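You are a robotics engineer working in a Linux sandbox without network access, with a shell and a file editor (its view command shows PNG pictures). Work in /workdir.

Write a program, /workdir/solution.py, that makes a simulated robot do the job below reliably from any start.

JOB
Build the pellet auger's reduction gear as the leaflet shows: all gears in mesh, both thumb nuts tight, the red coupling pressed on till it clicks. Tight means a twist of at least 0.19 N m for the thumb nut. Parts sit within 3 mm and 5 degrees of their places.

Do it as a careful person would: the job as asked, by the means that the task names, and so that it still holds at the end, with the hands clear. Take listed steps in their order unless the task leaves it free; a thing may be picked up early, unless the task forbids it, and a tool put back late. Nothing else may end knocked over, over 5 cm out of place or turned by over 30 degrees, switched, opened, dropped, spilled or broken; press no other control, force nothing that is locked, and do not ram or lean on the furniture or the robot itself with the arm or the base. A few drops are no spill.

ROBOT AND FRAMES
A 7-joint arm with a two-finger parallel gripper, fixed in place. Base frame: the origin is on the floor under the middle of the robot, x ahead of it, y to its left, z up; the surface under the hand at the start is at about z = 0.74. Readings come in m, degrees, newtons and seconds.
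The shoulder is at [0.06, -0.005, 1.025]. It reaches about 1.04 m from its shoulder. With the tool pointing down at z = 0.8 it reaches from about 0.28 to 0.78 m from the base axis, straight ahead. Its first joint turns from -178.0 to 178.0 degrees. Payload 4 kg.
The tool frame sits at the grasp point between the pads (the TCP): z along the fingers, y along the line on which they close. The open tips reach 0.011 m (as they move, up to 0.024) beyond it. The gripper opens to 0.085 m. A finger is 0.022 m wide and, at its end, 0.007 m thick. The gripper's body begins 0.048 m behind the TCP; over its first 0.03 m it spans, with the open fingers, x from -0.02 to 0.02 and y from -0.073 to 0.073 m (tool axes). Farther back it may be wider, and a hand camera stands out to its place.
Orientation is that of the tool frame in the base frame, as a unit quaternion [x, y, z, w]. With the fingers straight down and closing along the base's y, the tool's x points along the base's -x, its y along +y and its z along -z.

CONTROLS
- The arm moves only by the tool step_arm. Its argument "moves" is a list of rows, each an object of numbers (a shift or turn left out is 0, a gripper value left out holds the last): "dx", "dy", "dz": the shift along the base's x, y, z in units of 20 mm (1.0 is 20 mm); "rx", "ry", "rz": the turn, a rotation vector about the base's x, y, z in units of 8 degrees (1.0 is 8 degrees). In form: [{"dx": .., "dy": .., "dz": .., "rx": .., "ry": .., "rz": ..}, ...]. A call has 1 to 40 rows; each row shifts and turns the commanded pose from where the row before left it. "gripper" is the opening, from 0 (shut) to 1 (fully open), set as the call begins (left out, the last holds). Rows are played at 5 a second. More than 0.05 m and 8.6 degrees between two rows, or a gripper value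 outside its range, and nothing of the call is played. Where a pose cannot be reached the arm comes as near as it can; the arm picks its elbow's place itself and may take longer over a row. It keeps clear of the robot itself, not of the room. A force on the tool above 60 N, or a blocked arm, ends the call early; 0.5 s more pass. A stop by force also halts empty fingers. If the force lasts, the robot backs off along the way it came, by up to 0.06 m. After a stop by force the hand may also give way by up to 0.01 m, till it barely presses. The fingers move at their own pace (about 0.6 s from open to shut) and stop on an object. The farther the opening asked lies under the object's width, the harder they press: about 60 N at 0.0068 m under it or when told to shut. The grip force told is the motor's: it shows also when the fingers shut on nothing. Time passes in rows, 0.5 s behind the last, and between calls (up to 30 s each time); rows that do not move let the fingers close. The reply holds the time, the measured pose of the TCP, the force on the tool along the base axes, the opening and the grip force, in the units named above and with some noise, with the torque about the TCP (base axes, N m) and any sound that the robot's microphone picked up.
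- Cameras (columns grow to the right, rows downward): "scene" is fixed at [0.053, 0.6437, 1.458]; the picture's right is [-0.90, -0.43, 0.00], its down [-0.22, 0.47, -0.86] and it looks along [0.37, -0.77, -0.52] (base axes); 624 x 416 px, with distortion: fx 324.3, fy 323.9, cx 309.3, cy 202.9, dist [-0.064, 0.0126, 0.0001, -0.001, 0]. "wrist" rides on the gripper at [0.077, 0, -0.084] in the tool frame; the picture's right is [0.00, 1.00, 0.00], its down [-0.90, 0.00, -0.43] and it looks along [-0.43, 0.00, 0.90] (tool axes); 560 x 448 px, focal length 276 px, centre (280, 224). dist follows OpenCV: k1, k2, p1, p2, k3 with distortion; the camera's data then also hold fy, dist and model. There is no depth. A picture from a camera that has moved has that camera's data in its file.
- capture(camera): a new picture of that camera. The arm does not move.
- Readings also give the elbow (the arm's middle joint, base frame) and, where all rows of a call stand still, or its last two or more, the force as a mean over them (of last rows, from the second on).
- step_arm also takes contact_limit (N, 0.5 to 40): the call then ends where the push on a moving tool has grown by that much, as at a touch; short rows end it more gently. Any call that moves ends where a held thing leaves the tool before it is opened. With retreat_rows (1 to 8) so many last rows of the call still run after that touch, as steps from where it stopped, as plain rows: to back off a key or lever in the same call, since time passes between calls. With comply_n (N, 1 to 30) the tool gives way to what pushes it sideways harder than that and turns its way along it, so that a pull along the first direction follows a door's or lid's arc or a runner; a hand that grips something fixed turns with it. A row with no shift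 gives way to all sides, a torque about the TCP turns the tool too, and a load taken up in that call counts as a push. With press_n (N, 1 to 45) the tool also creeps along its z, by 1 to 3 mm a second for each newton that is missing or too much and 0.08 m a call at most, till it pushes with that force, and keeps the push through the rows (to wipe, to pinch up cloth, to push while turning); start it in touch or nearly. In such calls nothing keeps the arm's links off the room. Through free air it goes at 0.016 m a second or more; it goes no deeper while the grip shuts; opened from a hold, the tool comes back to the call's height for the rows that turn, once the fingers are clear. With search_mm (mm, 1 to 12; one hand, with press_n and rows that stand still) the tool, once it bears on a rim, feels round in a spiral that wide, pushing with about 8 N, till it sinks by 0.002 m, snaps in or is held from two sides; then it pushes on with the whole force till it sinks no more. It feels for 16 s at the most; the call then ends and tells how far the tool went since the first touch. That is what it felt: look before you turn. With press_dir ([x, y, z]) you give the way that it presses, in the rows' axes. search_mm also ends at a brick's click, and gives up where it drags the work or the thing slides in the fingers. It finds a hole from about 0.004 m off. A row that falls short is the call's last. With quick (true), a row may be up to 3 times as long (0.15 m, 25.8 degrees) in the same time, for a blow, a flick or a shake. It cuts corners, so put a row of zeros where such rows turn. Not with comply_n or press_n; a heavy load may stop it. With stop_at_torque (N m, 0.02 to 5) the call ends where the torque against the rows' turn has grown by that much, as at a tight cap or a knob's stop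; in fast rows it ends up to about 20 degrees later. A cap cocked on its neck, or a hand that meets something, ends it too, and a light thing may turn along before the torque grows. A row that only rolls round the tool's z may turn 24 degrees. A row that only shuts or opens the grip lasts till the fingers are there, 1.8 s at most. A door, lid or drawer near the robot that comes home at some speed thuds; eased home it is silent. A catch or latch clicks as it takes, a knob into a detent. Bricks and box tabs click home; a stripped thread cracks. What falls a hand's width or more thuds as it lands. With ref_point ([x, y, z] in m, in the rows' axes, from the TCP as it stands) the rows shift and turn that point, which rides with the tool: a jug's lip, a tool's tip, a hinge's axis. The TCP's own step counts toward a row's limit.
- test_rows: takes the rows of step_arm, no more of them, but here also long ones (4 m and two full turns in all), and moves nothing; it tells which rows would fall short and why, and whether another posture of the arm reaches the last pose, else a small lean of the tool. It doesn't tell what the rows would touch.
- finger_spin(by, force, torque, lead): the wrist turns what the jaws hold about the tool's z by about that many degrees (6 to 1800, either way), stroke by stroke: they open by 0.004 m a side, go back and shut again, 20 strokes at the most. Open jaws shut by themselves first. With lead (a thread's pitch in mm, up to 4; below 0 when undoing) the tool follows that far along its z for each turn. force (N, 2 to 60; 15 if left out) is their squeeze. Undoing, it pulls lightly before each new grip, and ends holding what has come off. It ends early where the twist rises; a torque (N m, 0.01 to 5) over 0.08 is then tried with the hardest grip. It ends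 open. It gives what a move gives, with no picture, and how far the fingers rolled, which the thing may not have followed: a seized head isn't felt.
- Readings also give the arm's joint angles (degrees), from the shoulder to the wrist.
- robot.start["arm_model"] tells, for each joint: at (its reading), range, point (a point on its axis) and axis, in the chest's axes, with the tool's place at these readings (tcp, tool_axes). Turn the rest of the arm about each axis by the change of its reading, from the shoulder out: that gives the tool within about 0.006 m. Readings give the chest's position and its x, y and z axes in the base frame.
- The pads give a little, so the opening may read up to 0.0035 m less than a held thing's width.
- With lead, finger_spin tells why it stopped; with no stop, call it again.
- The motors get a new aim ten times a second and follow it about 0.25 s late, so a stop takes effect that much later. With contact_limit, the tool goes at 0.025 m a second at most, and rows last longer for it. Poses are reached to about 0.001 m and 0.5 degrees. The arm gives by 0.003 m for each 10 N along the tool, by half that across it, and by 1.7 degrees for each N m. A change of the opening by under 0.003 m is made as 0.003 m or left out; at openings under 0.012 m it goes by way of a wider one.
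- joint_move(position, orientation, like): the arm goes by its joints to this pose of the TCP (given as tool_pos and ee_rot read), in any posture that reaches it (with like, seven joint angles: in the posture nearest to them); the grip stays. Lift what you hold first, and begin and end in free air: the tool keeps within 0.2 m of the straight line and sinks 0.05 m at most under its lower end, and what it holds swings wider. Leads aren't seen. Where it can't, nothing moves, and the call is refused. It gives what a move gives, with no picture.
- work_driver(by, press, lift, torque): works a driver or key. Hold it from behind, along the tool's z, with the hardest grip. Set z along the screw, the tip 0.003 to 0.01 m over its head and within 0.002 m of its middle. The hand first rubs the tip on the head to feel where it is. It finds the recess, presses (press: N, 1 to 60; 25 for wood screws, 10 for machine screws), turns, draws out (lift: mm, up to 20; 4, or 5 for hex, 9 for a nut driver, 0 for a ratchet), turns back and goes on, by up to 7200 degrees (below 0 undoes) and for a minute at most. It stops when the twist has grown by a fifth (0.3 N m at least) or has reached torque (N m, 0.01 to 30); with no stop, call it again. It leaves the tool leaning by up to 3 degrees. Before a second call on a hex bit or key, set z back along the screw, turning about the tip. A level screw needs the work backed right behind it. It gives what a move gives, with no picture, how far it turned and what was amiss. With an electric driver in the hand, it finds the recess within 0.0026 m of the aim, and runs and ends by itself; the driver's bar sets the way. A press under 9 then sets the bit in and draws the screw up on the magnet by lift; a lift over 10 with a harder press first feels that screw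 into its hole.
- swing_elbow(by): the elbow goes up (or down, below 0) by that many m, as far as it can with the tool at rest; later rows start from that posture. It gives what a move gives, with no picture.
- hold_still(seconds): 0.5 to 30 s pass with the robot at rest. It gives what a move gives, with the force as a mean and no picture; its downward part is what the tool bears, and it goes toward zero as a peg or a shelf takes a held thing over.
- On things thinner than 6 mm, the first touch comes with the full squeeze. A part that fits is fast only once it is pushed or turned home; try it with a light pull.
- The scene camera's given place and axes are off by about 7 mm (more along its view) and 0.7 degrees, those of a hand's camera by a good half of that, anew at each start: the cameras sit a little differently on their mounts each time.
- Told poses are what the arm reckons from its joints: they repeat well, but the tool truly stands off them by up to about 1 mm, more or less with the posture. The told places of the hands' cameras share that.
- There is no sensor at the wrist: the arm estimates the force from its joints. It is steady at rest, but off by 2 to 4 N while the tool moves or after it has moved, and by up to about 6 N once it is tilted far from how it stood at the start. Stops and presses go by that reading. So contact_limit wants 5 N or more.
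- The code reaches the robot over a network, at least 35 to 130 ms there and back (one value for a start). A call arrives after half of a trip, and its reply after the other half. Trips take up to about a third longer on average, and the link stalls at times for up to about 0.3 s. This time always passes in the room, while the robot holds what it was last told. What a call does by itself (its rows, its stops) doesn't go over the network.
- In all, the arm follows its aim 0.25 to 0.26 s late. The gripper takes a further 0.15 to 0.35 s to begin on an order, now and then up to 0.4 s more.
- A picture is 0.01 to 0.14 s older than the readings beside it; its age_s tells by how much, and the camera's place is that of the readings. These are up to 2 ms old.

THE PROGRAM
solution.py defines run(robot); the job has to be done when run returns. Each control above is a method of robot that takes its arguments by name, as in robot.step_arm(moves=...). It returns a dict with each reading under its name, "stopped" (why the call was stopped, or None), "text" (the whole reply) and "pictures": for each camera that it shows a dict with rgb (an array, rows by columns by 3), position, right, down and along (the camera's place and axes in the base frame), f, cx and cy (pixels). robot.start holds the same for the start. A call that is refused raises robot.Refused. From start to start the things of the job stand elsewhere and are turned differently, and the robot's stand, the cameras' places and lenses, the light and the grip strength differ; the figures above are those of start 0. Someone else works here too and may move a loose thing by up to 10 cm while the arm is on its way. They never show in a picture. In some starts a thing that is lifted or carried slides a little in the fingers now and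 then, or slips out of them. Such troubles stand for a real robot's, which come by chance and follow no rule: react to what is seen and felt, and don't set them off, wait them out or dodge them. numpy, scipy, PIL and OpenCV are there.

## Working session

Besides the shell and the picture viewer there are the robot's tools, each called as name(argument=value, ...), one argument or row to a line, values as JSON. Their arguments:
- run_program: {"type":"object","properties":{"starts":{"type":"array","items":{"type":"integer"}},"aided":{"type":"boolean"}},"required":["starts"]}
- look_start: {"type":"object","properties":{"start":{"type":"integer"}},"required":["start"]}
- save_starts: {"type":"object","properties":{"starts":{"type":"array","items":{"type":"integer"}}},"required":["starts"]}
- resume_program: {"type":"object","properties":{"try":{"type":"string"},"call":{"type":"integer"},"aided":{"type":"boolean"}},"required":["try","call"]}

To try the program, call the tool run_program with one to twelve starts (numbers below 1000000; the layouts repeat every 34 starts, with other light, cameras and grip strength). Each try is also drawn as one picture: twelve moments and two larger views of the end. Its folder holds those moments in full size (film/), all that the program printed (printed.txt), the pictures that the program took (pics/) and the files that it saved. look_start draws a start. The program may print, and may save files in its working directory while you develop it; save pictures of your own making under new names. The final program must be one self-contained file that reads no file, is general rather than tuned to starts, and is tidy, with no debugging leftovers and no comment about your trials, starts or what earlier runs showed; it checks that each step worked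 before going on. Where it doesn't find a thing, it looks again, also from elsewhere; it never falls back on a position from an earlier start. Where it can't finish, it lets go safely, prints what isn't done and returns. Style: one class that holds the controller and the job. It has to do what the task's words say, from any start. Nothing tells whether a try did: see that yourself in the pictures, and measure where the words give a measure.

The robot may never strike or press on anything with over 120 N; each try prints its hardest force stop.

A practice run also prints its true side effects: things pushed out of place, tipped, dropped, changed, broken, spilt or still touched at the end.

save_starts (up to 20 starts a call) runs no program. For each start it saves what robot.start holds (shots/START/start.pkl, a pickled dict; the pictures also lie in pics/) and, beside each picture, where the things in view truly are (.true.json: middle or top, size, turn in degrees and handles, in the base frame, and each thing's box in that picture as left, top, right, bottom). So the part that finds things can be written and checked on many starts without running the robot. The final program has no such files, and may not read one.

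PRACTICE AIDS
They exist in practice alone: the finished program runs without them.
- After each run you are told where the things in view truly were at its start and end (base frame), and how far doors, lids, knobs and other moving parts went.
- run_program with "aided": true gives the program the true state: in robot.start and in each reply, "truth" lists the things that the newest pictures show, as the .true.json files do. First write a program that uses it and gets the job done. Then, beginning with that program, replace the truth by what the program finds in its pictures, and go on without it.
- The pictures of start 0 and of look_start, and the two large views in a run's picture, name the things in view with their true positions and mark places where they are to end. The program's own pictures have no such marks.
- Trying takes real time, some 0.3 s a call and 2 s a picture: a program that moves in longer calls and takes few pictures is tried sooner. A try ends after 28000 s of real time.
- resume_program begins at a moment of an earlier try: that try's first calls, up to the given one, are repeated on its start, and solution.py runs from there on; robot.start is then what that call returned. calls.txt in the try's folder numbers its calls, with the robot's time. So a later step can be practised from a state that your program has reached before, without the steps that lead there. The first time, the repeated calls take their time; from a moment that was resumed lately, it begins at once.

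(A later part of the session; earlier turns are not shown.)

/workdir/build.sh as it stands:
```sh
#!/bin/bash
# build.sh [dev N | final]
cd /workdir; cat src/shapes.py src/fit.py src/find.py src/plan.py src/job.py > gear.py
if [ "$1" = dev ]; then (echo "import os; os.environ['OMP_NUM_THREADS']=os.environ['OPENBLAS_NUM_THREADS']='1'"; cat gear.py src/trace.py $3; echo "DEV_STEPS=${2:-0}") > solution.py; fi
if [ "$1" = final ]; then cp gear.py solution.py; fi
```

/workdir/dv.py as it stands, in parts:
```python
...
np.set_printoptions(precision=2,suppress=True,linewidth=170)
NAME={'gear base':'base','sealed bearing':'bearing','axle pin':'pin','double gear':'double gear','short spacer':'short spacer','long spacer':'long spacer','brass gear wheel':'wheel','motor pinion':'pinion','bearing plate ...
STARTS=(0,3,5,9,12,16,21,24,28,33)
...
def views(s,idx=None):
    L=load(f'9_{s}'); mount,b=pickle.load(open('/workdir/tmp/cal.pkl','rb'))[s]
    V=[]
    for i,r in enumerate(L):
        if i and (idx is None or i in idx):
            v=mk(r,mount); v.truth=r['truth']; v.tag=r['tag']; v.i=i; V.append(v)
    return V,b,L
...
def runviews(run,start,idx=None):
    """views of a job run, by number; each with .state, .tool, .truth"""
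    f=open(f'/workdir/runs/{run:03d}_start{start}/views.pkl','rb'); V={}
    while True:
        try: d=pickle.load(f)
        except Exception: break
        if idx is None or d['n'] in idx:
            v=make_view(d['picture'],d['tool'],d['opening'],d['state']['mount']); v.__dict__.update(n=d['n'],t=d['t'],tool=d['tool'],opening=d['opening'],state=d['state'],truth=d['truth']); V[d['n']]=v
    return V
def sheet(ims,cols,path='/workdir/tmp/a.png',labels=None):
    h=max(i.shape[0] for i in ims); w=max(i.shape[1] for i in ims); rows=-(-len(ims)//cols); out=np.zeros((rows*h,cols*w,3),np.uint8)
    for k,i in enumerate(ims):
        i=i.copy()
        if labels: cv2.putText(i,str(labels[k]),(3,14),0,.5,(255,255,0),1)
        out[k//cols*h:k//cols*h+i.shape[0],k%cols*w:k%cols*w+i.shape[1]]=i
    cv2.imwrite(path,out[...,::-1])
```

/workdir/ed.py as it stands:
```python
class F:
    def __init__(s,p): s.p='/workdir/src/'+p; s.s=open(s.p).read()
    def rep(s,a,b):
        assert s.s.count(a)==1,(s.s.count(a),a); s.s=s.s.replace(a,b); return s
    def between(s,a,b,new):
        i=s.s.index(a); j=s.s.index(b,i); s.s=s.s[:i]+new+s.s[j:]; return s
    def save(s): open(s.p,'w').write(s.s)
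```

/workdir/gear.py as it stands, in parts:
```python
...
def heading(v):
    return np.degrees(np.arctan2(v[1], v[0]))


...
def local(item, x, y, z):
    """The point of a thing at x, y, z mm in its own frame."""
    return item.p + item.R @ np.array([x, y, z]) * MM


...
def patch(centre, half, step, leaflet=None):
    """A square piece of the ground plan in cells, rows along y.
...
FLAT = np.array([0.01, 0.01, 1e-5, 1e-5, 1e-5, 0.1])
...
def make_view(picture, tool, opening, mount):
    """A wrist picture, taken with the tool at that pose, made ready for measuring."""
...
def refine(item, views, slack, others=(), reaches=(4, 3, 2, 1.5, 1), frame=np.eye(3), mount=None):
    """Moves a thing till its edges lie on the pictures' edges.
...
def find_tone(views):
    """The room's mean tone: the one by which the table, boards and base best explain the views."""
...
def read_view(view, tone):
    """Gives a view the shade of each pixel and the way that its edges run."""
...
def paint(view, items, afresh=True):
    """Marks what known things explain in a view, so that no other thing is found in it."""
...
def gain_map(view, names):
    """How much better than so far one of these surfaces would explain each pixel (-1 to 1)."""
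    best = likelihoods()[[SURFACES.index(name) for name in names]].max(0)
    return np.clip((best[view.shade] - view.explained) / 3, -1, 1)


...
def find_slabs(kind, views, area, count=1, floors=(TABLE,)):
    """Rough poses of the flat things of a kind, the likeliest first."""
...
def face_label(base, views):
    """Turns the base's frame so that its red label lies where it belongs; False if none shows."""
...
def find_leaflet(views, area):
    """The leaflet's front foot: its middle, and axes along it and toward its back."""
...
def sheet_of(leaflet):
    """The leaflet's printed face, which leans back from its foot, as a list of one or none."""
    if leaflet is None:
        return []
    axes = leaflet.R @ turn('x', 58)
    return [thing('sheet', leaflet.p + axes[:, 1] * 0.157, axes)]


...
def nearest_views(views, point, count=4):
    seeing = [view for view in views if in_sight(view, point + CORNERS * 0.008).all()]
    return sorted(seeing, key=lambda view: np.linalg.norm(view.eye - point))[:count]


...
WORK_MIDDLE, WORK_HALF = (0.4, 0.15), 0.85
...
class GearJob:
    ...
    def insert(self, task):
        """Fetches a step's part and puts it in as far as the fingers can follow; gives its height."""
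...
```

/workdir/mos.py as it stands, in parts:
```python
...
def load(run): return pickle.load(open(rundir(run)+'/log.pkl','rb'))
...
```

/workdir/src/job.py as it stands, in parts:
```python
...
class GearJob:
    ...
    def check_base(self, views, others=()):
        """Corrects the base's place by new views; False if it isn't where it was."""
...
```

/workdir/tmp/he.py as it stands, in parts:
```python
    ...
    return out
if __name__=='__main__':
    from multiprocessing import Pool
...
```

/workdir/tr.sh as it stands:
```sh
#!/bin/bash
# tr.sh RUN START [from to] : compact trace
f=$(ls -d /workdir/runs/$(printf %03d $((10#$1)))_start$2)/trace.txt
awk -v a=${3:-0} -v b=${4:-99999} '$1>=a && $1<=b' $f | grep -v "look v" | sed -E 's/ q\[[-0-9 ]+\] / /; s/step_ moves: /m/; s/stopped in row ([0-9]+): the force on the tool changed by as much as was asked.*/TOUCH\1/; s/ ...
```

```bash
cd /workdir && W=200 ./tr.sh 30 133 0 45; cat pk.py
```

```text
   .0 attempt <pin -19.2 6> 0
   .0  unwind 
   1.2   .1 m1 p[.3196 .331 1.0175] e[-.1 .1 .1] .0 F[0. 0. 0.] w.0851 
   8.3   .2 joint  p[.51 -.0051 1.0247] F[.2 -.4 .3] w.0851 
   8.3  survey 0
  10.4   .3 m8, g: 1 p[.55 -.0916 .9978] e[-.1 -.2 -.2] .6 F[.1 -.3 -1.6] w.0851 
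  14.1   .5 m15, g: 1 p[.5273 .1658 .9982] e[-.3 .6 .2] .5 F[1.5 .1 -.5] w.0851 
  17.7   .7 m15, g: 1 p[.38 .3763 .9984] e[.1 .1 .4] .4 F[.9 -.2 -.3] w.0851 
  17.7   find_base  -> False None
  17.7   !! the base is not in sight
  17.7 attempt <pin -19.2 6> 1
  17.7  free_hand 
  19.0   .9 m1, g: 1 p[.38 .3762 .9984] F[1. -.2 -0.] w.0851 
  20.2   .10 m3 p[.379 .376 1.0384] e[-.9 -.2 .2] .2 F[1.1 -.8 -.9] w.0851 
  20.2  free_hand -> True
  20.2  unwind 
  20.9   .11 m1 p[.3793 .3761 1.0379] e[-.4 -.1 -.4] .1 F[1.2 -.8 -.8] w.0851 
  23.3   .12 joint  p[.5099 -.0052 1.0254] F[.9 -.2 -.5] w.0851 
  23.3  survey -15
  26.5   .13 m13, g: 1 p[.5116 -.2149 .9981] e[.6 .4 .1] .3 F[.9 -.6 -.7] w.0851 
  30.1   .15 m15, g: 1 p[.5559 .0384 .9976] e[.2 0. -.4] .2 F[.9 -.5 -1.3] w.0851 
  33.8   .17 m15, g: 1 p[.4679 .2806 .9977] e[.3 .2 -.3] .3 F[.9 .3 -.2] w.0851 
  33.8   find_base  -> False None
  33.8   !! the base is not in sight
  33.8 attempt <pin -19.2 6> 2
  33.8  free_hand 
  35.0   .19 m1, g: 1 p[.4679 .2806 .9978] F[.8 .5 .3] w.0851 
  36.2   .20 m3 p[.4673 .2803 1.0381] e[-.5 -.2 .2] .0 F[.5 .2 -1.] w.0851 
  36.2  free_hand -> True
  36.2  unwind 
  36.9   .21 m1 p[.4673 .2804 1.0376] e[-.3 -0. -.3] .0 F[.5 .2 -1.] w.0851 
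  39.5   .22 joint  p[.5099 -.0042 1.025] F[.4 -1.6 -.3] w.0851 
  39.5  survey -30
  44.4   .23 m18, g: 1 p[.4415 -.3263 .9988] e[.3 -1.4 .8] .1 F[1.6 -.1 -1.4] w.0851 
"""pk.py RUN start:t,t start:t : last view before each time, with the known things drawn"""
import sys; from dv import *
run=int(sys.argv[1]); ims=[]; lab=[]
for a in sys.argv[2:]:
    s,ts=a.split(':'); s=int(s); L=[(float(l.split()[0]),int(l.split('look v')[1])) for l in open(f'runs/{run:03d}_start{s}/trace.txt') if 'look v' in l]
    idx=[int(t[1:]) if t[0]=='v' else [n for tt,n in L if tt<=float(t)][-1] for t in ts.split(',')]; V=runviews(run,s,idx)
    for n in idx:
        v=V[n]; st=v.state; its=list(st['loose'])+([carried(v.tool,st['held'])] if st['held'] else [])
        ims.append(draw(v,its,1) if not os.environ.get('RAW') else v.rgb.copy()) if (os:=__import__('os')) else 0; lab.append(f'{s} v{n} t{v.t:.0f}')
sheet(ims,min(3,len(ims)),labels=lab)
```

```bash
cd /workdir && grep -n "attempt <long" runs/030_start132/trace.txt | head -3; t=$(grep "attempt <long" runs/030_start132/trace.txt | head -1 | awk '{print $1}'); W=260 ./tr.sh 30 132 $t $(python3 -c "print($t+130)") | grep -v '^ *[0-9.]* *\.[0-9]' | head -70
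```

```text
617: 535.7 attempt <long spacer -111 16> 0
766: 639.6 attempt <long spacer -111 16> 1
893: 722.4 attempt <long spacer -111 16> 2
```

```bash
cd /workdir && RAW=1 python3 pk.py 30 133:v0,v1,v2,v3,v4,v5
```

```text
(no output)
```

View /workdir/tmp/a.png

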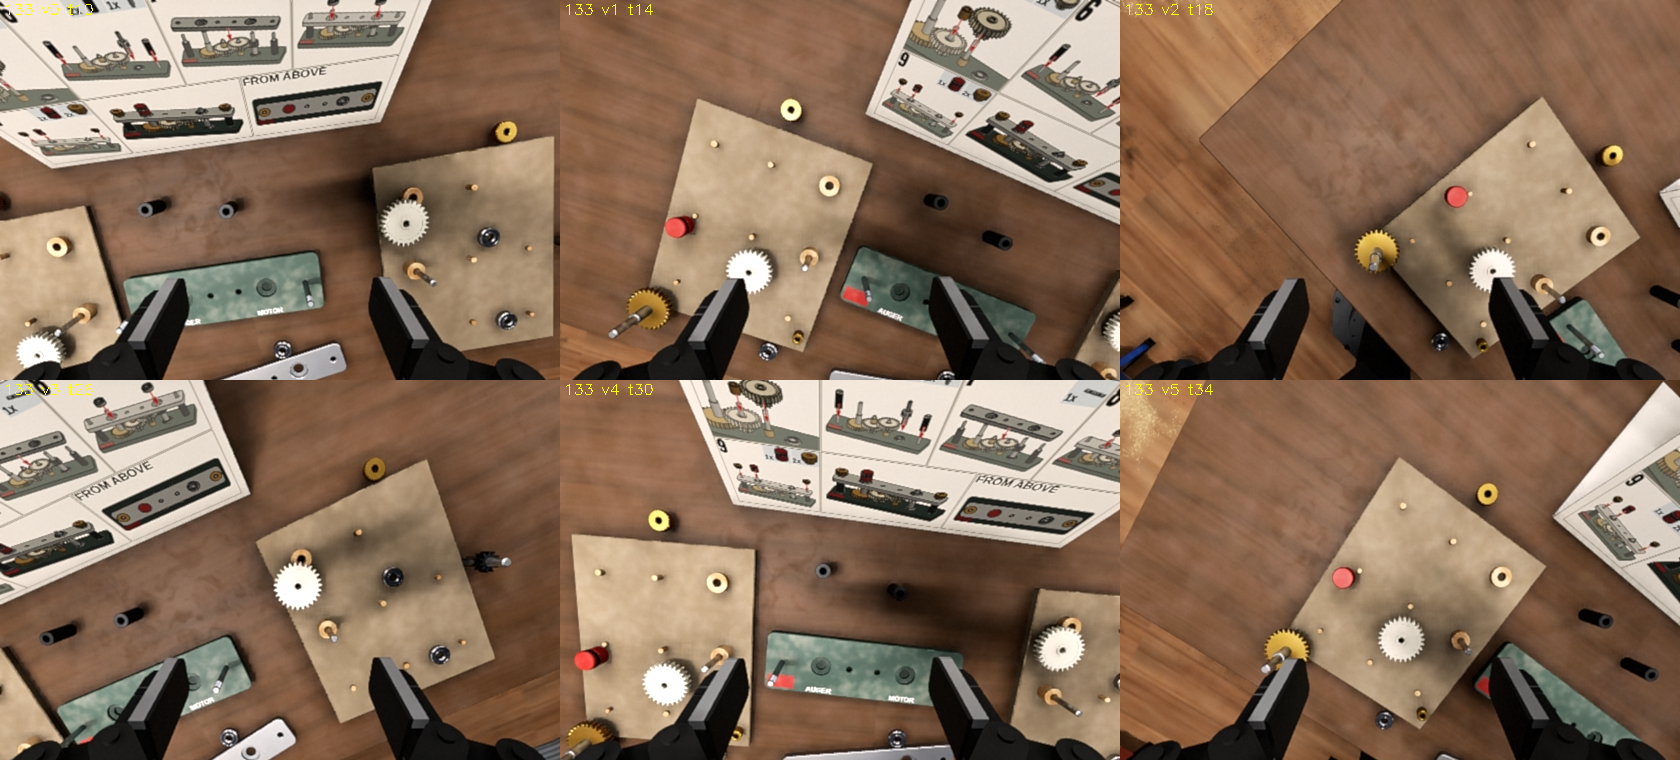

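```bash
cd /workdir && W=300 ./tr.sh 30 132 535 725 | grep -vE '^ *[0-9.]+ +\.[0-9]+ ' | head -70
```

```text
 535.7    check_base [v123] -> True <base [.4716 .5026 .74] t0 y-40.2 m.58>
 535.7    find_on_axis [v123] -> <double gear [.4868 .4901 .7687] t0 m.57 q.97>
 535.7   seen_height -> 28.74
 535.7  bring_home -> True
 535.7 attempt <long spacer -111 16> 0
 535.7  inspect <long spacer [.5247 .3822 .7493] t90 m.60 q1.66>
 540.9   find_parts [long spacer] -> [<long spacer [.5245 .3824 .7498] t90 m.60 q1.84>]
 540.9   study <long spacer [.5245 .3824 .7498] t90 m.60 q1.84>
 545.4   study -> <long spacer [.5245 .3824 .7488] t90 m.69 q2.11>
 545.4  inspect -> <long spacer [.5245 .3824 .7488] t90 m.69 q2.11> cpu1.2
 545.4  plan  -> None
 545.4  set_aside <long spacer [.5245 .3824 .7488] t90 m.69 q2.11>
 545.4   plan  -> None
 545.4  inspect <plate [.3061 .4213 .74] t0 y5.8 m.71>
 554.3   fit_plate  -> <plate [.3055 .4214 .7408] t0 y5.8 m.73>
 554.3   find_parts [] -> []
 554.3  inspect -> <plate [.3055 .4214 .74] t0 y5.8 m.73> cpu1.3
 554.3  set_aside <plate [.3055 .4214 .74] t0 y5.8 m.73>
 554.3   plan  -> <plan c-.16 skew0 tilt0 held[-0. 0. 23.8] w46 lift.0 q[97. -0. 38. -54.] goal[.17 .56 .752] gt0 q[77. -0. 51. 56.]>
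 554.3   pick <plate [.3055 .4214 .74] t0 y5.8 m.73>
 567.3    check_hold 
 567.3     fit_held [v133] -> <held plate [-.3 0. 24.4] a-.0 m.86>
 567.3    check_hold -> False
 567.3   set_down <plate [.17 .56 .752] t0 y135.0>
 572.4    check_hold 
 572.4     fit_held [v134] -> <held plate [-.3 0. 24.4] a-.0 m.28>
 572.4    check_hold -> False
 577.9   set_down -> <plate [.1707 .5598 .7524] t0 y135.3>
 577.9  set_aside -> <plate [.1707 .5598 .7524] t0 y135.3>
 577.9  inspect <long spacer [.5245 .3824 .7488] t90 m.69 q2.11>
 584.5   find_parts [long spacer] -> [<long spacer [.5246 .3824 .7497] t90 m.62 q1.90>]
 584.5   study <long spacer [.5246 .3824 .7497] t90 m.62 q1.90>
 589.3   study -> <long spacer [.5245 .3824 .7488] t90 m.68 q2.16>
 589.3  inspect -> <long spacer [.5245 .3824 .7488] t90 m.68 q2.16> cpu1.2
 589.3  plan  -> None
 589.3  set_aside <long spacer [.5245 .3824 .7488] t90 m.68 q2.16>
 589.3   plan  -> None
 589.3  inspect <long spacer [.5245 .3824 .7488] t90 m.68 q2.16>
 594.9   find_parts [long spacer] -> [<long spacer [.5246 .3823 .7502] t90 m.58 q1.84>]
 594.9   study <long spacer [.5246 .3823 .7502] t90 m.58 q1.84>
 599.4   study -> <long spacer [.5244 .3822 .7488] t90 m.67 q2.11>
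 599.4  inspect -> <long spacer [.5244 .3822 .7488] t90 m.67 q2.11> cpu1.2
 599.4  plan  -> None
 599.4  set_aside <long spacer [.5244 .3822 .7488] t90 m.67 q2.11>
 599.4   plan  -> None
 599.4  inspect <long spacer [.5244 .3822 .7488] t90 m.67 q2.11>
 604.9   find_parts [long spacer] -> [<long spacer [.5244 .3824 .7494] t90 m.57 q1.80>]
 604.9   study <long spacer [.5244 .3824 .7494] t90 m.57 q1.80>
 609.4   study -> <long spacer [.5245 .3824 .7488] t90 m.65 q2.06>
 609.4  inspect -> <long spacer [.5245 .3824 .7488] t90 m.65 q2.06> cpu1.1
 609.4  plan  -> None
 609.4  set_aside <long spacer [.5245 .3824 .7488] t90 m.65 q2.06>
 609.4   plan  -> None
 609.4  inspect <long spacer [.5245 .3824 .7488] t90 m.65 q2.06>
 614.9   find_parts [long spacer] -> [<long spacer [.5245 .3824 .7491] t90 m.59 q1.78>]
 614.9   study <long spacer [.5245 .3824 .7491] t90 m.59 q1.78>
 619.4   study -> <long spacer [.5245 .3822 .7488] t90 m.68 q2.06>
 619.4  inspect -> <long spacer [.5245 .3822 .7488] t90 m.68 q2.06> cpu1.2
 619.4  plan  -> None
 619.4  set_aside <long spacer [.5245 .3822 .7488] t90 m.68 q2.06>
 619.4   plan  -> None
 619.4  inspect <long spacer [.5245 .3822 .7488] t90 m.68 q2.06>
 625.0   find_parts [long spacer] -> [<long spacer [.5246 .3822 .7494] t90 m.60 q1.85>]
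 625.0   study <long spacer [.5246 .3822 .7494] t90 m.60 q1.85>
 629.5   study -> <long spacer [.5245 .3822 .7488] t90 m.69 q2.12>
 629.5  inspect -> <long spacer [.5245 .3822 .7488] t90 m.69 q2.12> cpu1.3
 629.5  plan  -> None
 629.5  set_aside <long spacer [.5245 .3822 .7488] t90 m.69 q2.12>
 629.5   plan  -> None
 629.5  inspect <long spacer [.5245 .3822 .7488] t90 m.69 q2.12>
```

```bash
cd /workdir && cat > tmp/b1.py <<'EOF'
import sys; sys.path.insert(0,'/workdir')
from dv import *
V=runviews(30,133,range(30))
whole=patch(WORK_MIDDLE,WORK_HALF,0.005)
for k in range(0,12,3):
    vs=[V[i] for i in range(k,k+3)]
    tone=find_tone(vs)
    for v in vs: read_view(v,tone)
    print('tone',tone)
    for b in find_slabs('base',vs,whole,2):
        near=nearest_views(vs,b.p,8); print(b.p,heading(b.R[:,0]),len(near))
        if near:
            refine(b,near,FLAT,reaches=(12,8,6,4,3,2,1.5,1)); print('  ',b.p*1e3,heading(b.R[:,0]),b.match, face_label(b,near))
    if k==0:
        ims=[(np.clip(gain_map(v,['green'])*.5+.5,0,1)*255).astype('u1')[...,None].repeat(3,2) for v in vs]+[(np.clip(gain_map(v,['red'])*.5+.5,0,1)*255).astype('u1')[...,None].repeat(3,2) for v in vs]
        sheet(ims,3)
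EOF
OMP_NUM_THREADS=1 python3 tmp/b1.py
```

```text
tone [ 4.82  0.51 -0.03]
[0.69 0.04 0.74] 87.0 2
   [687.9   46.22 740.  ] 87.8088373153792 0.31765549617734906 False
[0.46 0.   0.74] 90.0 1
   [457.83   0.26 740.  ] 88.48001517913542 0.45467361188804983 False
tone [ 4.82  0.52 -0.03]
[0.69 0.06 0.74] 90.0 3
   [686.85  53.76 740.  ] 89.7521807587987 0.2211954496447211 False
[ 0.46 -0.    0.74] 84.0 1
   [458.06  -3.85 740.  ] 88.47626942826082 0.4409894447573218 True
tone [ 4.77  0.52 -0.03]
[0.69 0.04 0.74] 87.0 2
   [687.95  46.35 740.  ] 87.80825428285135 0.3214246762902683 False
[0.46 0.   0.74] 90.0 1
   [457.79   0.01 740.  ] 88.47273543994378 0.4197194544623517 False
tone [ 4.71  0.53 -0.02]
[ 0.68 -0.11  0.74] 87.0 2
   [ 680.29 -108.81  740.  ] 86.76810388354748 0.24425611648891532 False
[ 0.46 -0.    0.74] 90.0 1
   [458.26  -4.29 740.  ] 88.56095798844751 0.43418605182499276 True
```

View /workdir/tmp/a.png

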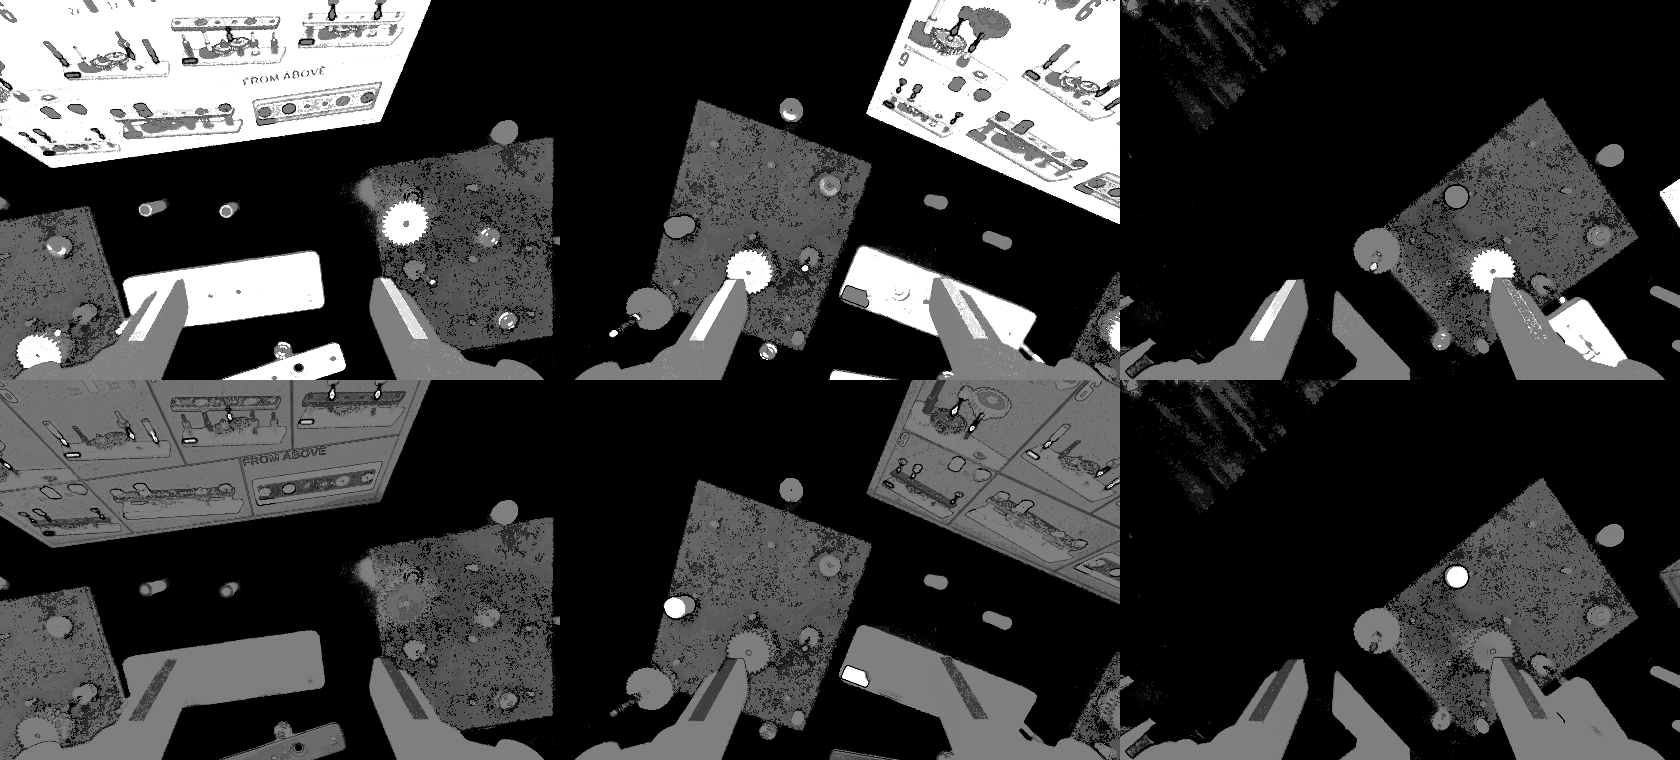

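```bash
cd /workdir && cat > e1.py <<'EOF'
from ed import F
f=F('job.py')
f.between('''        for base in find_slabs('base', views, area):''','''    def check_base(''','''        found = []
        for base in find_slabs('base', views, area, 3):
            near = [view for end in (-110, 110) for view in nearest_views(views, local(base, end, 0, 16))]
            if refine(base, near, FLAT, reaches=(12, 8, 6, 4, 3, 2, 1.5, 1)).match > 0.2 and face_label(base, near):
                found.append(base)
        self.base = max(found, key=lambda base: base.match, default=self.base)
        return bool(found)

''')
f.save()
EOF
python3 e1.py && ./build.sh && cat > tmp/b2.py <<'EOF'
import sys,glob,os; sys.path.insert(0,'/workdir')
from dv import *
whole=patch(WORK_MIDDLE,WORK_HALF,0.005)
def first(d,n):
    f=open(d+'/views.pkl','rb'); V=[]; T=None
    for i in range(n):
        try: e=pickle.load(f)
        except Exception: break
        V.append(make_view(e['picture'],e['tool'],e['opening'],np.zeros(6)))
        for t in e['truth'] or []:
            if t['name']=='gear base': T=t
    return V,T
def one(d):
    vs,T=first(d,3)
    if len(vs)<3 or T is None: return ''
    tone=find_tone(vs)
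    for v in vs: read_view(v,tone)
    lf=find_leaflet(vs,whole); out=os.path.basename(d)+(' L' if lf else ' -')
    for leaf in (None,lf):
        for v in vs: paint(v,sheet_of(leaf))
        out+=' |'
        for b in find_slabs('base',vs,patch(WORK_MIDDLE,WORK_HALF,0.005,leaf),3):
            near=[v for end in (-110,110) for v in nearest_views(vs,local(b,end,0,16))]
            refine(b,near,FLAT,reaches=(12,8,6,4,3,2,1.5,1)); ok=np.linalg.norm(b.p[:2]-T['centre'][:2])<.012
            out+=' %s%.2f%s'%('*' if ok else '',b.match,'r' if near and face_label(b,near) else '')
    return out
if __name__=='__main__':
    from multiprocessing import Pool
    cv2.setNumThreads(1)
    with Pool(2) as p:
        for l in p.map(one,sorted(sum((glob.glob(f'/workdir/runs/{r:03d}_start*') for r in (25,26,29,30)),[]))): print(l)
EOF
time OMP_NUM_THREADS=1 python3 tmp/b2.py
```

```text
025_start35 - | *0.51r 0.15 | *0.51r 0.15
025_start37 - | *0.68r 0.35 | *0.68r 0.35
025_start38 - | *0.50r | *0.50r
025_start39 - | *0.43r 0.00 0.24 | *0.43r 0.00 0.24
025_start40 - | *0.58r | *0.58r
025_start42 - | *0.45r | *0.45r
025_start44 - | *0.40r | *0.40r
025_start45 - | *0.53r 0.31 | *0.53r 0.31
025_start48 - | *0.53r | *0.53r
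025_start49 L | *0.56r 0.33 | *0.56r
025_start51 L | *0.50r 0.00 | *0.50r 0.00
026_start36 L | *0.36r 0.30 | *0.36r
026_start46 L | *0.30r 0.33 0.20 | *0.30r 0.23
026_start50 - | *0.60r | *0.60r
026_start54 - | *0.35r | *0.35r
026_start55 - | *0.56r | *0.56r
026_start58 L | *0.69r 0.39 0.24 | *0.69r
026_start62 - | *0.35r 0.24 | *0.35r 0.24
026_start67 - | *0.34r 0.13 | *0.34r 0.13
026_start69 - | *0.47r 0.17 | *0.47r 0.17
026_start71 - | *0.43r | *0.43r
026_start73 - | *0.69r 0.00 0.20 | *0.69r 0.00 0.20
026_start76 - | *0.34r | *0.34r
029_start101 - | *0.38r 0.14 | *0.38r 0.14
029_start105 - | *0.45r 0.35 | *0.45r 0.35
029_start107 - | *0.49r 0.00 | *0.49r 0.00
029_start41 - | *0.49r | *0.49r
029_start68 L | *0.42r 0.23 | *0.42r
029_start70 L | *0.41r 0.26 | *0.41r
029_start78 - | *0.70r | *0.70r
029_start79 - | *0.40r 0.00 | *0.40r 0.00
029_start82 - | *0.51r | *0.51r
029_start84 - | *0.48r 0.35 | *0.48r 0.35
029_start89 - | *0.29r | *0.29r
029_start92 L | *0.78r 0.31 | *0.78r
030_start117 L | *0.67r 0.31 | *0.67r
030_start119 - | *0.40r 0.00 | *0.40r 0.00
030_start120 - | *0.50r | *0.50r
030_start121 - | *0.50r | *0.50r
030_start124 L | *0.49r 0.27 0.16 | *0.49r
030_start125 L | *0.44r 0.32 | *0.44r
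030_start127 L | *0.66r 0.36 | *0.66r
030_start128 - | *0.65r 0.00 0.27 | *0.65r 0.00 0.27
030_start129 - | *0.45r 0.26 | *0.45r 0.26
030_start131 L | *0.80r 0.33 0.23 | *0.80r
030_start132 - | *0.50r | *0.50r
030_start133 L | 0.32 *0.43r 0.20 | *0.43r
real	0m19.000s
user	0m36.212s
sys	0m0.191s
```

```bash
cd /workdir && RAW=1 python3 pk.py 30 132:539,541,544,546; cat pl.py | head -40
```

```text
"""replay a survey, then plan the whole job offline"""
from sv import *
def show(x): return f'c{x.cost:.1f} sk{angle(x.held.R[:,2],-UP):.0f} t{angle(x.tool.R[:,2],-UP):.0f} w{x.held.width*1e3:.0f} l{x.lift*1e3:.0f} gt{angle(x.goal.R[:,2],UP):.0f} r{bearing_of(x.goal.p)[0]:.2f}'
class Sim(Replay):
    def inspect(s,part): return part
    def search(s,kind): raise Setback('none '+kind)
    def pick(s,part,plan):
        s.tried+=[plan.tool,tool_for(plan.goal,plan.held)]; s.forget([part]); s.held=plan.held
        if plan.cost>2.2 or not hasattr(plan.goal,'spin'): s.log.append(f'{s.done+1}.{part.kind}(t{angle(part.R[:,2],UP):.0f} r{bearing_of(part.p)[0]:.2f}) {"" if hasattr(plan.goal,"spin") else "ASIDE "}{show(plan)}')
    def set_down(s,goal):
        p=thing(s.held.kind,goal.p,goal.R); t=angle(p.R[:,2],UP); floor=spread(p,skin(p.kind))[:,2].min()
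        if t<40 or p.kind=='bearing': R=p.R if p.kind=='plate' else np.eye(3)
        else:
            t2={'wheel':47,'double gear':42 if t<60 else 180}.get(p.kind,90) if t<170 else 180
            R=turn('z',heading(p.R[:,2]))@turn('y',t2)
        q=thing(p.kind,p.p,R); q.p+=bulk(p)-bulk(q); q.p[2]+=floor-spread(q,skin(q.kind))[:,2].min()
        s.loose.append(q); s.held=None; return q
def one(a):
    run,st=a; f=f'/workdir/tmp/sv_{run}_{st}.pkl'; j=Sim(raw(run,st) if not os.path.exists(f) else [])
    if not os.path.exists(f): j.survey(); pickle.dump({k:getattr(j,k) for k in('base','leaflet','fixtures','loose')},open(f,'wb'))
    j.__dict__.update(pickle.load(open(f,'rb'))); j.log=[]; t=time.time()
    for k,task in enumerate(STEPS):
        j.done=k; j.tried=[]
        try: j.fetch(task); j.held=None
        except Setback as e: j.log.append(f'!! {k+1} {e}')
    return f'{st}({st%34}) {time.time()-t:.0f}s '+' | '.join(j.log)
if __name__=='__main__':
    from multiprocessing import Pool
    with Pool(2,maxtasksperchild=1) as p:
        for r in p.imap(one,jobs(sys.argv[1:])): print(r,flush=True)
```

View /workdir/tmp/a.png

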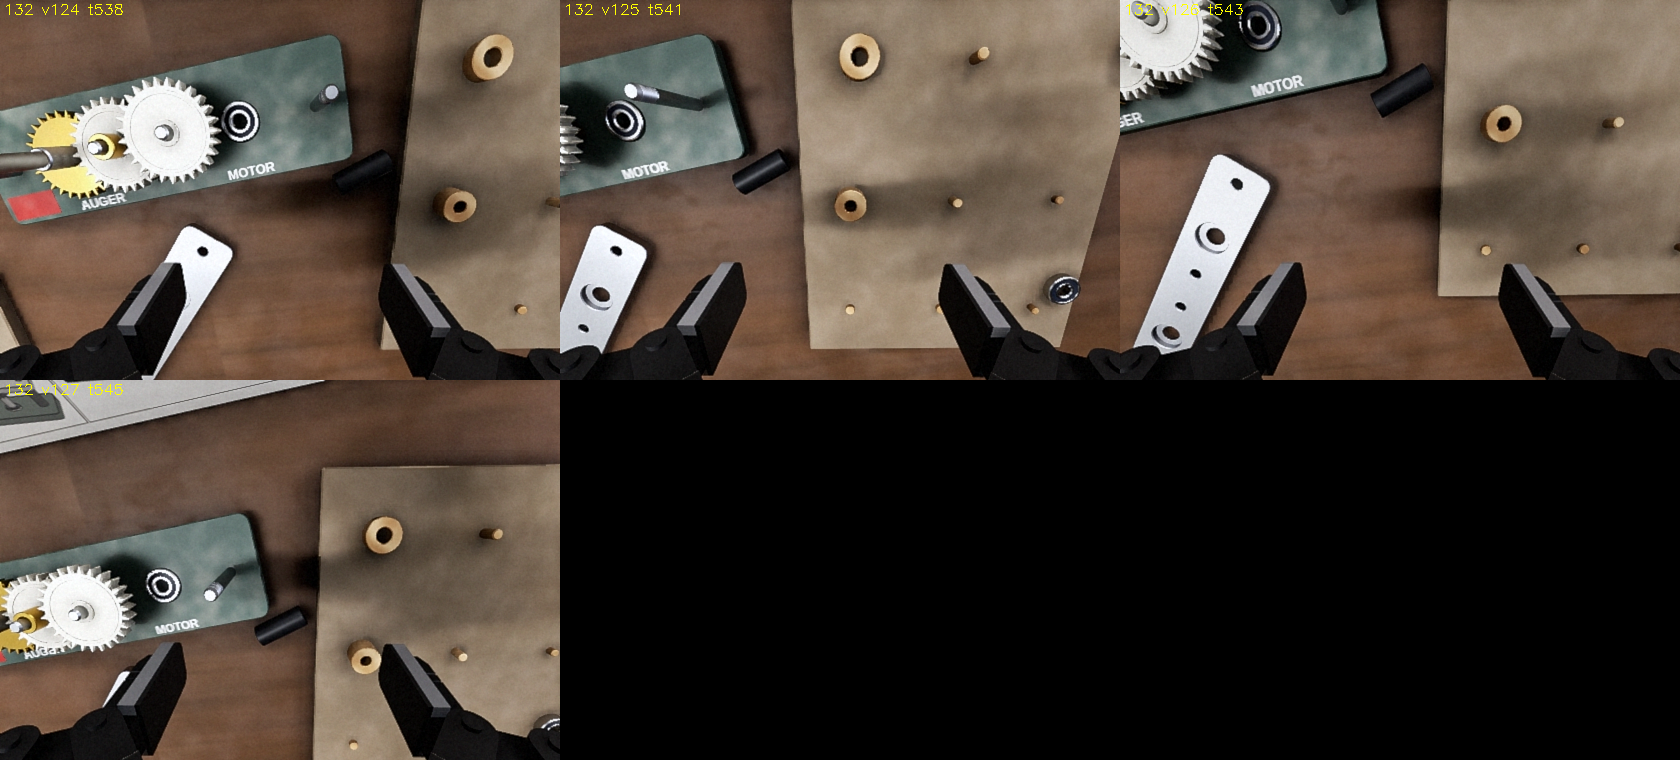

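```bash
cd /workdir && ls tmp/*.py | tr '\n' ' '; cat sv.py | head -50; ls tmp/hook* tmp/h[0-9]* 2>/dev/null
```

```text
tmp/b1.py tmp/b2.py tmp/b44.py tmp/c1.py tmp/e1.py tmp/gp.py tmp/h2.py tmp/h3.py tmp/h4.py tmp/hc.py tmp/he.py tmp/held.py tmp/hook1.py tmp/m.py tmp/m42.py tmp/odd.py tmp/p1.py tmp/p2.py tmp/pf.py tmp/q1.py tmp/q2.py tmp/s1.py tmp/s2.py tmp/s3.py tmp/t1.py tmp/t2.py tmp/t3.py tmp/t4.py tmp/t5.py tmp/tone.py tmp/track.py tmp/z.py tmp/zb.py """replay saved surveys offline: python3 sv.py run:start,start ... ; compares with the truth"""
import sys,os,pickle,time
os.environ['OMP_NUM_THREADS']=os.environ['OPENBLAS_NUM_THREADS']='1'
from dv import *
cv2.setNumThreads(1)
def raw(run,start,n=40):
    f=open(f'/workdir/runs/{run:03d}_start{start}/views.pkl','rb'); D=[]
    while len(D)<n:
        try: d=pickle.load(f)
        except Exception: break
        if d['state']['fixtures']: break
        D.append(d)
    return D
def truth_of(D):
    T=[]
    for d in D:
        for t in d['truth'] or []:
            if t['name'] in NAME and not any(t['name']==u['name'] and np.linalg.norm(np.subtract(t['centre'],u['centre']))<.004 for u in T): T.append(t)
    return T
class Replay(GearJob):
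    def __init__(s,D):
        s.D=D; s.k=0
        class R: start=dict(tool_pos=[.4,0,1],ee_rot=[0,1,0,0],time=0,gripper_width=.085,ft_force=[0,0,0],stopped=None,text='',**{'joint angles':[0]*7})
        super().__init__(R)
    def travel(s,*a,**k): pass
    def look(s):
        d=s.D[s.k]; s.k+=1; v=make_view(d['picture'],d['tool'],d['opening'],s.mount); v.n=d['n']; s.V=getattr(s,'V',[])+[v]; return v
def compare(j,T):
    out=[]; left=list(j.loose); qs=[]
    for t in T:
        k=NAME[t['name']]
        if k in('base','board'): continue
        c=np.array(t['centre']); m=[p for p in left if p.kind==k and np.linalg.norm(middle(p)-c)<.012]
        if not m: out.append(f'MISS {k} {c} t{t["tilt"]}'); continue
        p=m[0]; left=[o for o in left if o is not p]; tl=angle(p.R[:,2],UP); tt=t['tilt']
        if k in REVERSIBLE: tl,tt=min(tl,180-tl),min(tt,180-tt)
        qs.append(getattr(p,'quality',9))
        if abs(tl-tt)>10: out.append(f'TILT {k} {c} t{tt} seen{tl:.0f}')
    for p in left:
        if not(p.kind in ("nut","coupling") and p.quality>1.5): out.append(f'PHANTOM {p.kind} {middle(p).round(3)} t{angle(p.R[:,2],UP):.0f} q{getattr(p,"quality",0):.2f}')
    return f"meanq{np.mean([q for q in qs if q<9]):.2f} "+f'minq{min(qs):.2f} n{len(j.loose)} '+'; '.join(out)
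def one(a):
    run,s=a; D=raw(run,s); j=Replay(D); t=time.time()
    try: j.survey()
    except Exception as e: return f'{s}: {type(e).__name__} {e}'
    return f'{s}({s%34}) {time.time()-t:.0f}s tone{j.tone} base m{j.base.match:.2f} boards{sum(f.kind=="board" for f in j.fixtures)} leaf{j.leaflet is not None} '+compare(j,truth_of(D))
def jobs(args): return [(int(a.split(':')[0]),int(s)) for a in args for s in a.split(':')[1].split(',')]
if __name__=='__main__':
    from multiprocessing import Pool
    np.set_printoptions(precision=3)
tmp/h2.py
tmp/h3.py
tmp/h4.py
tmp/hook1.py
```

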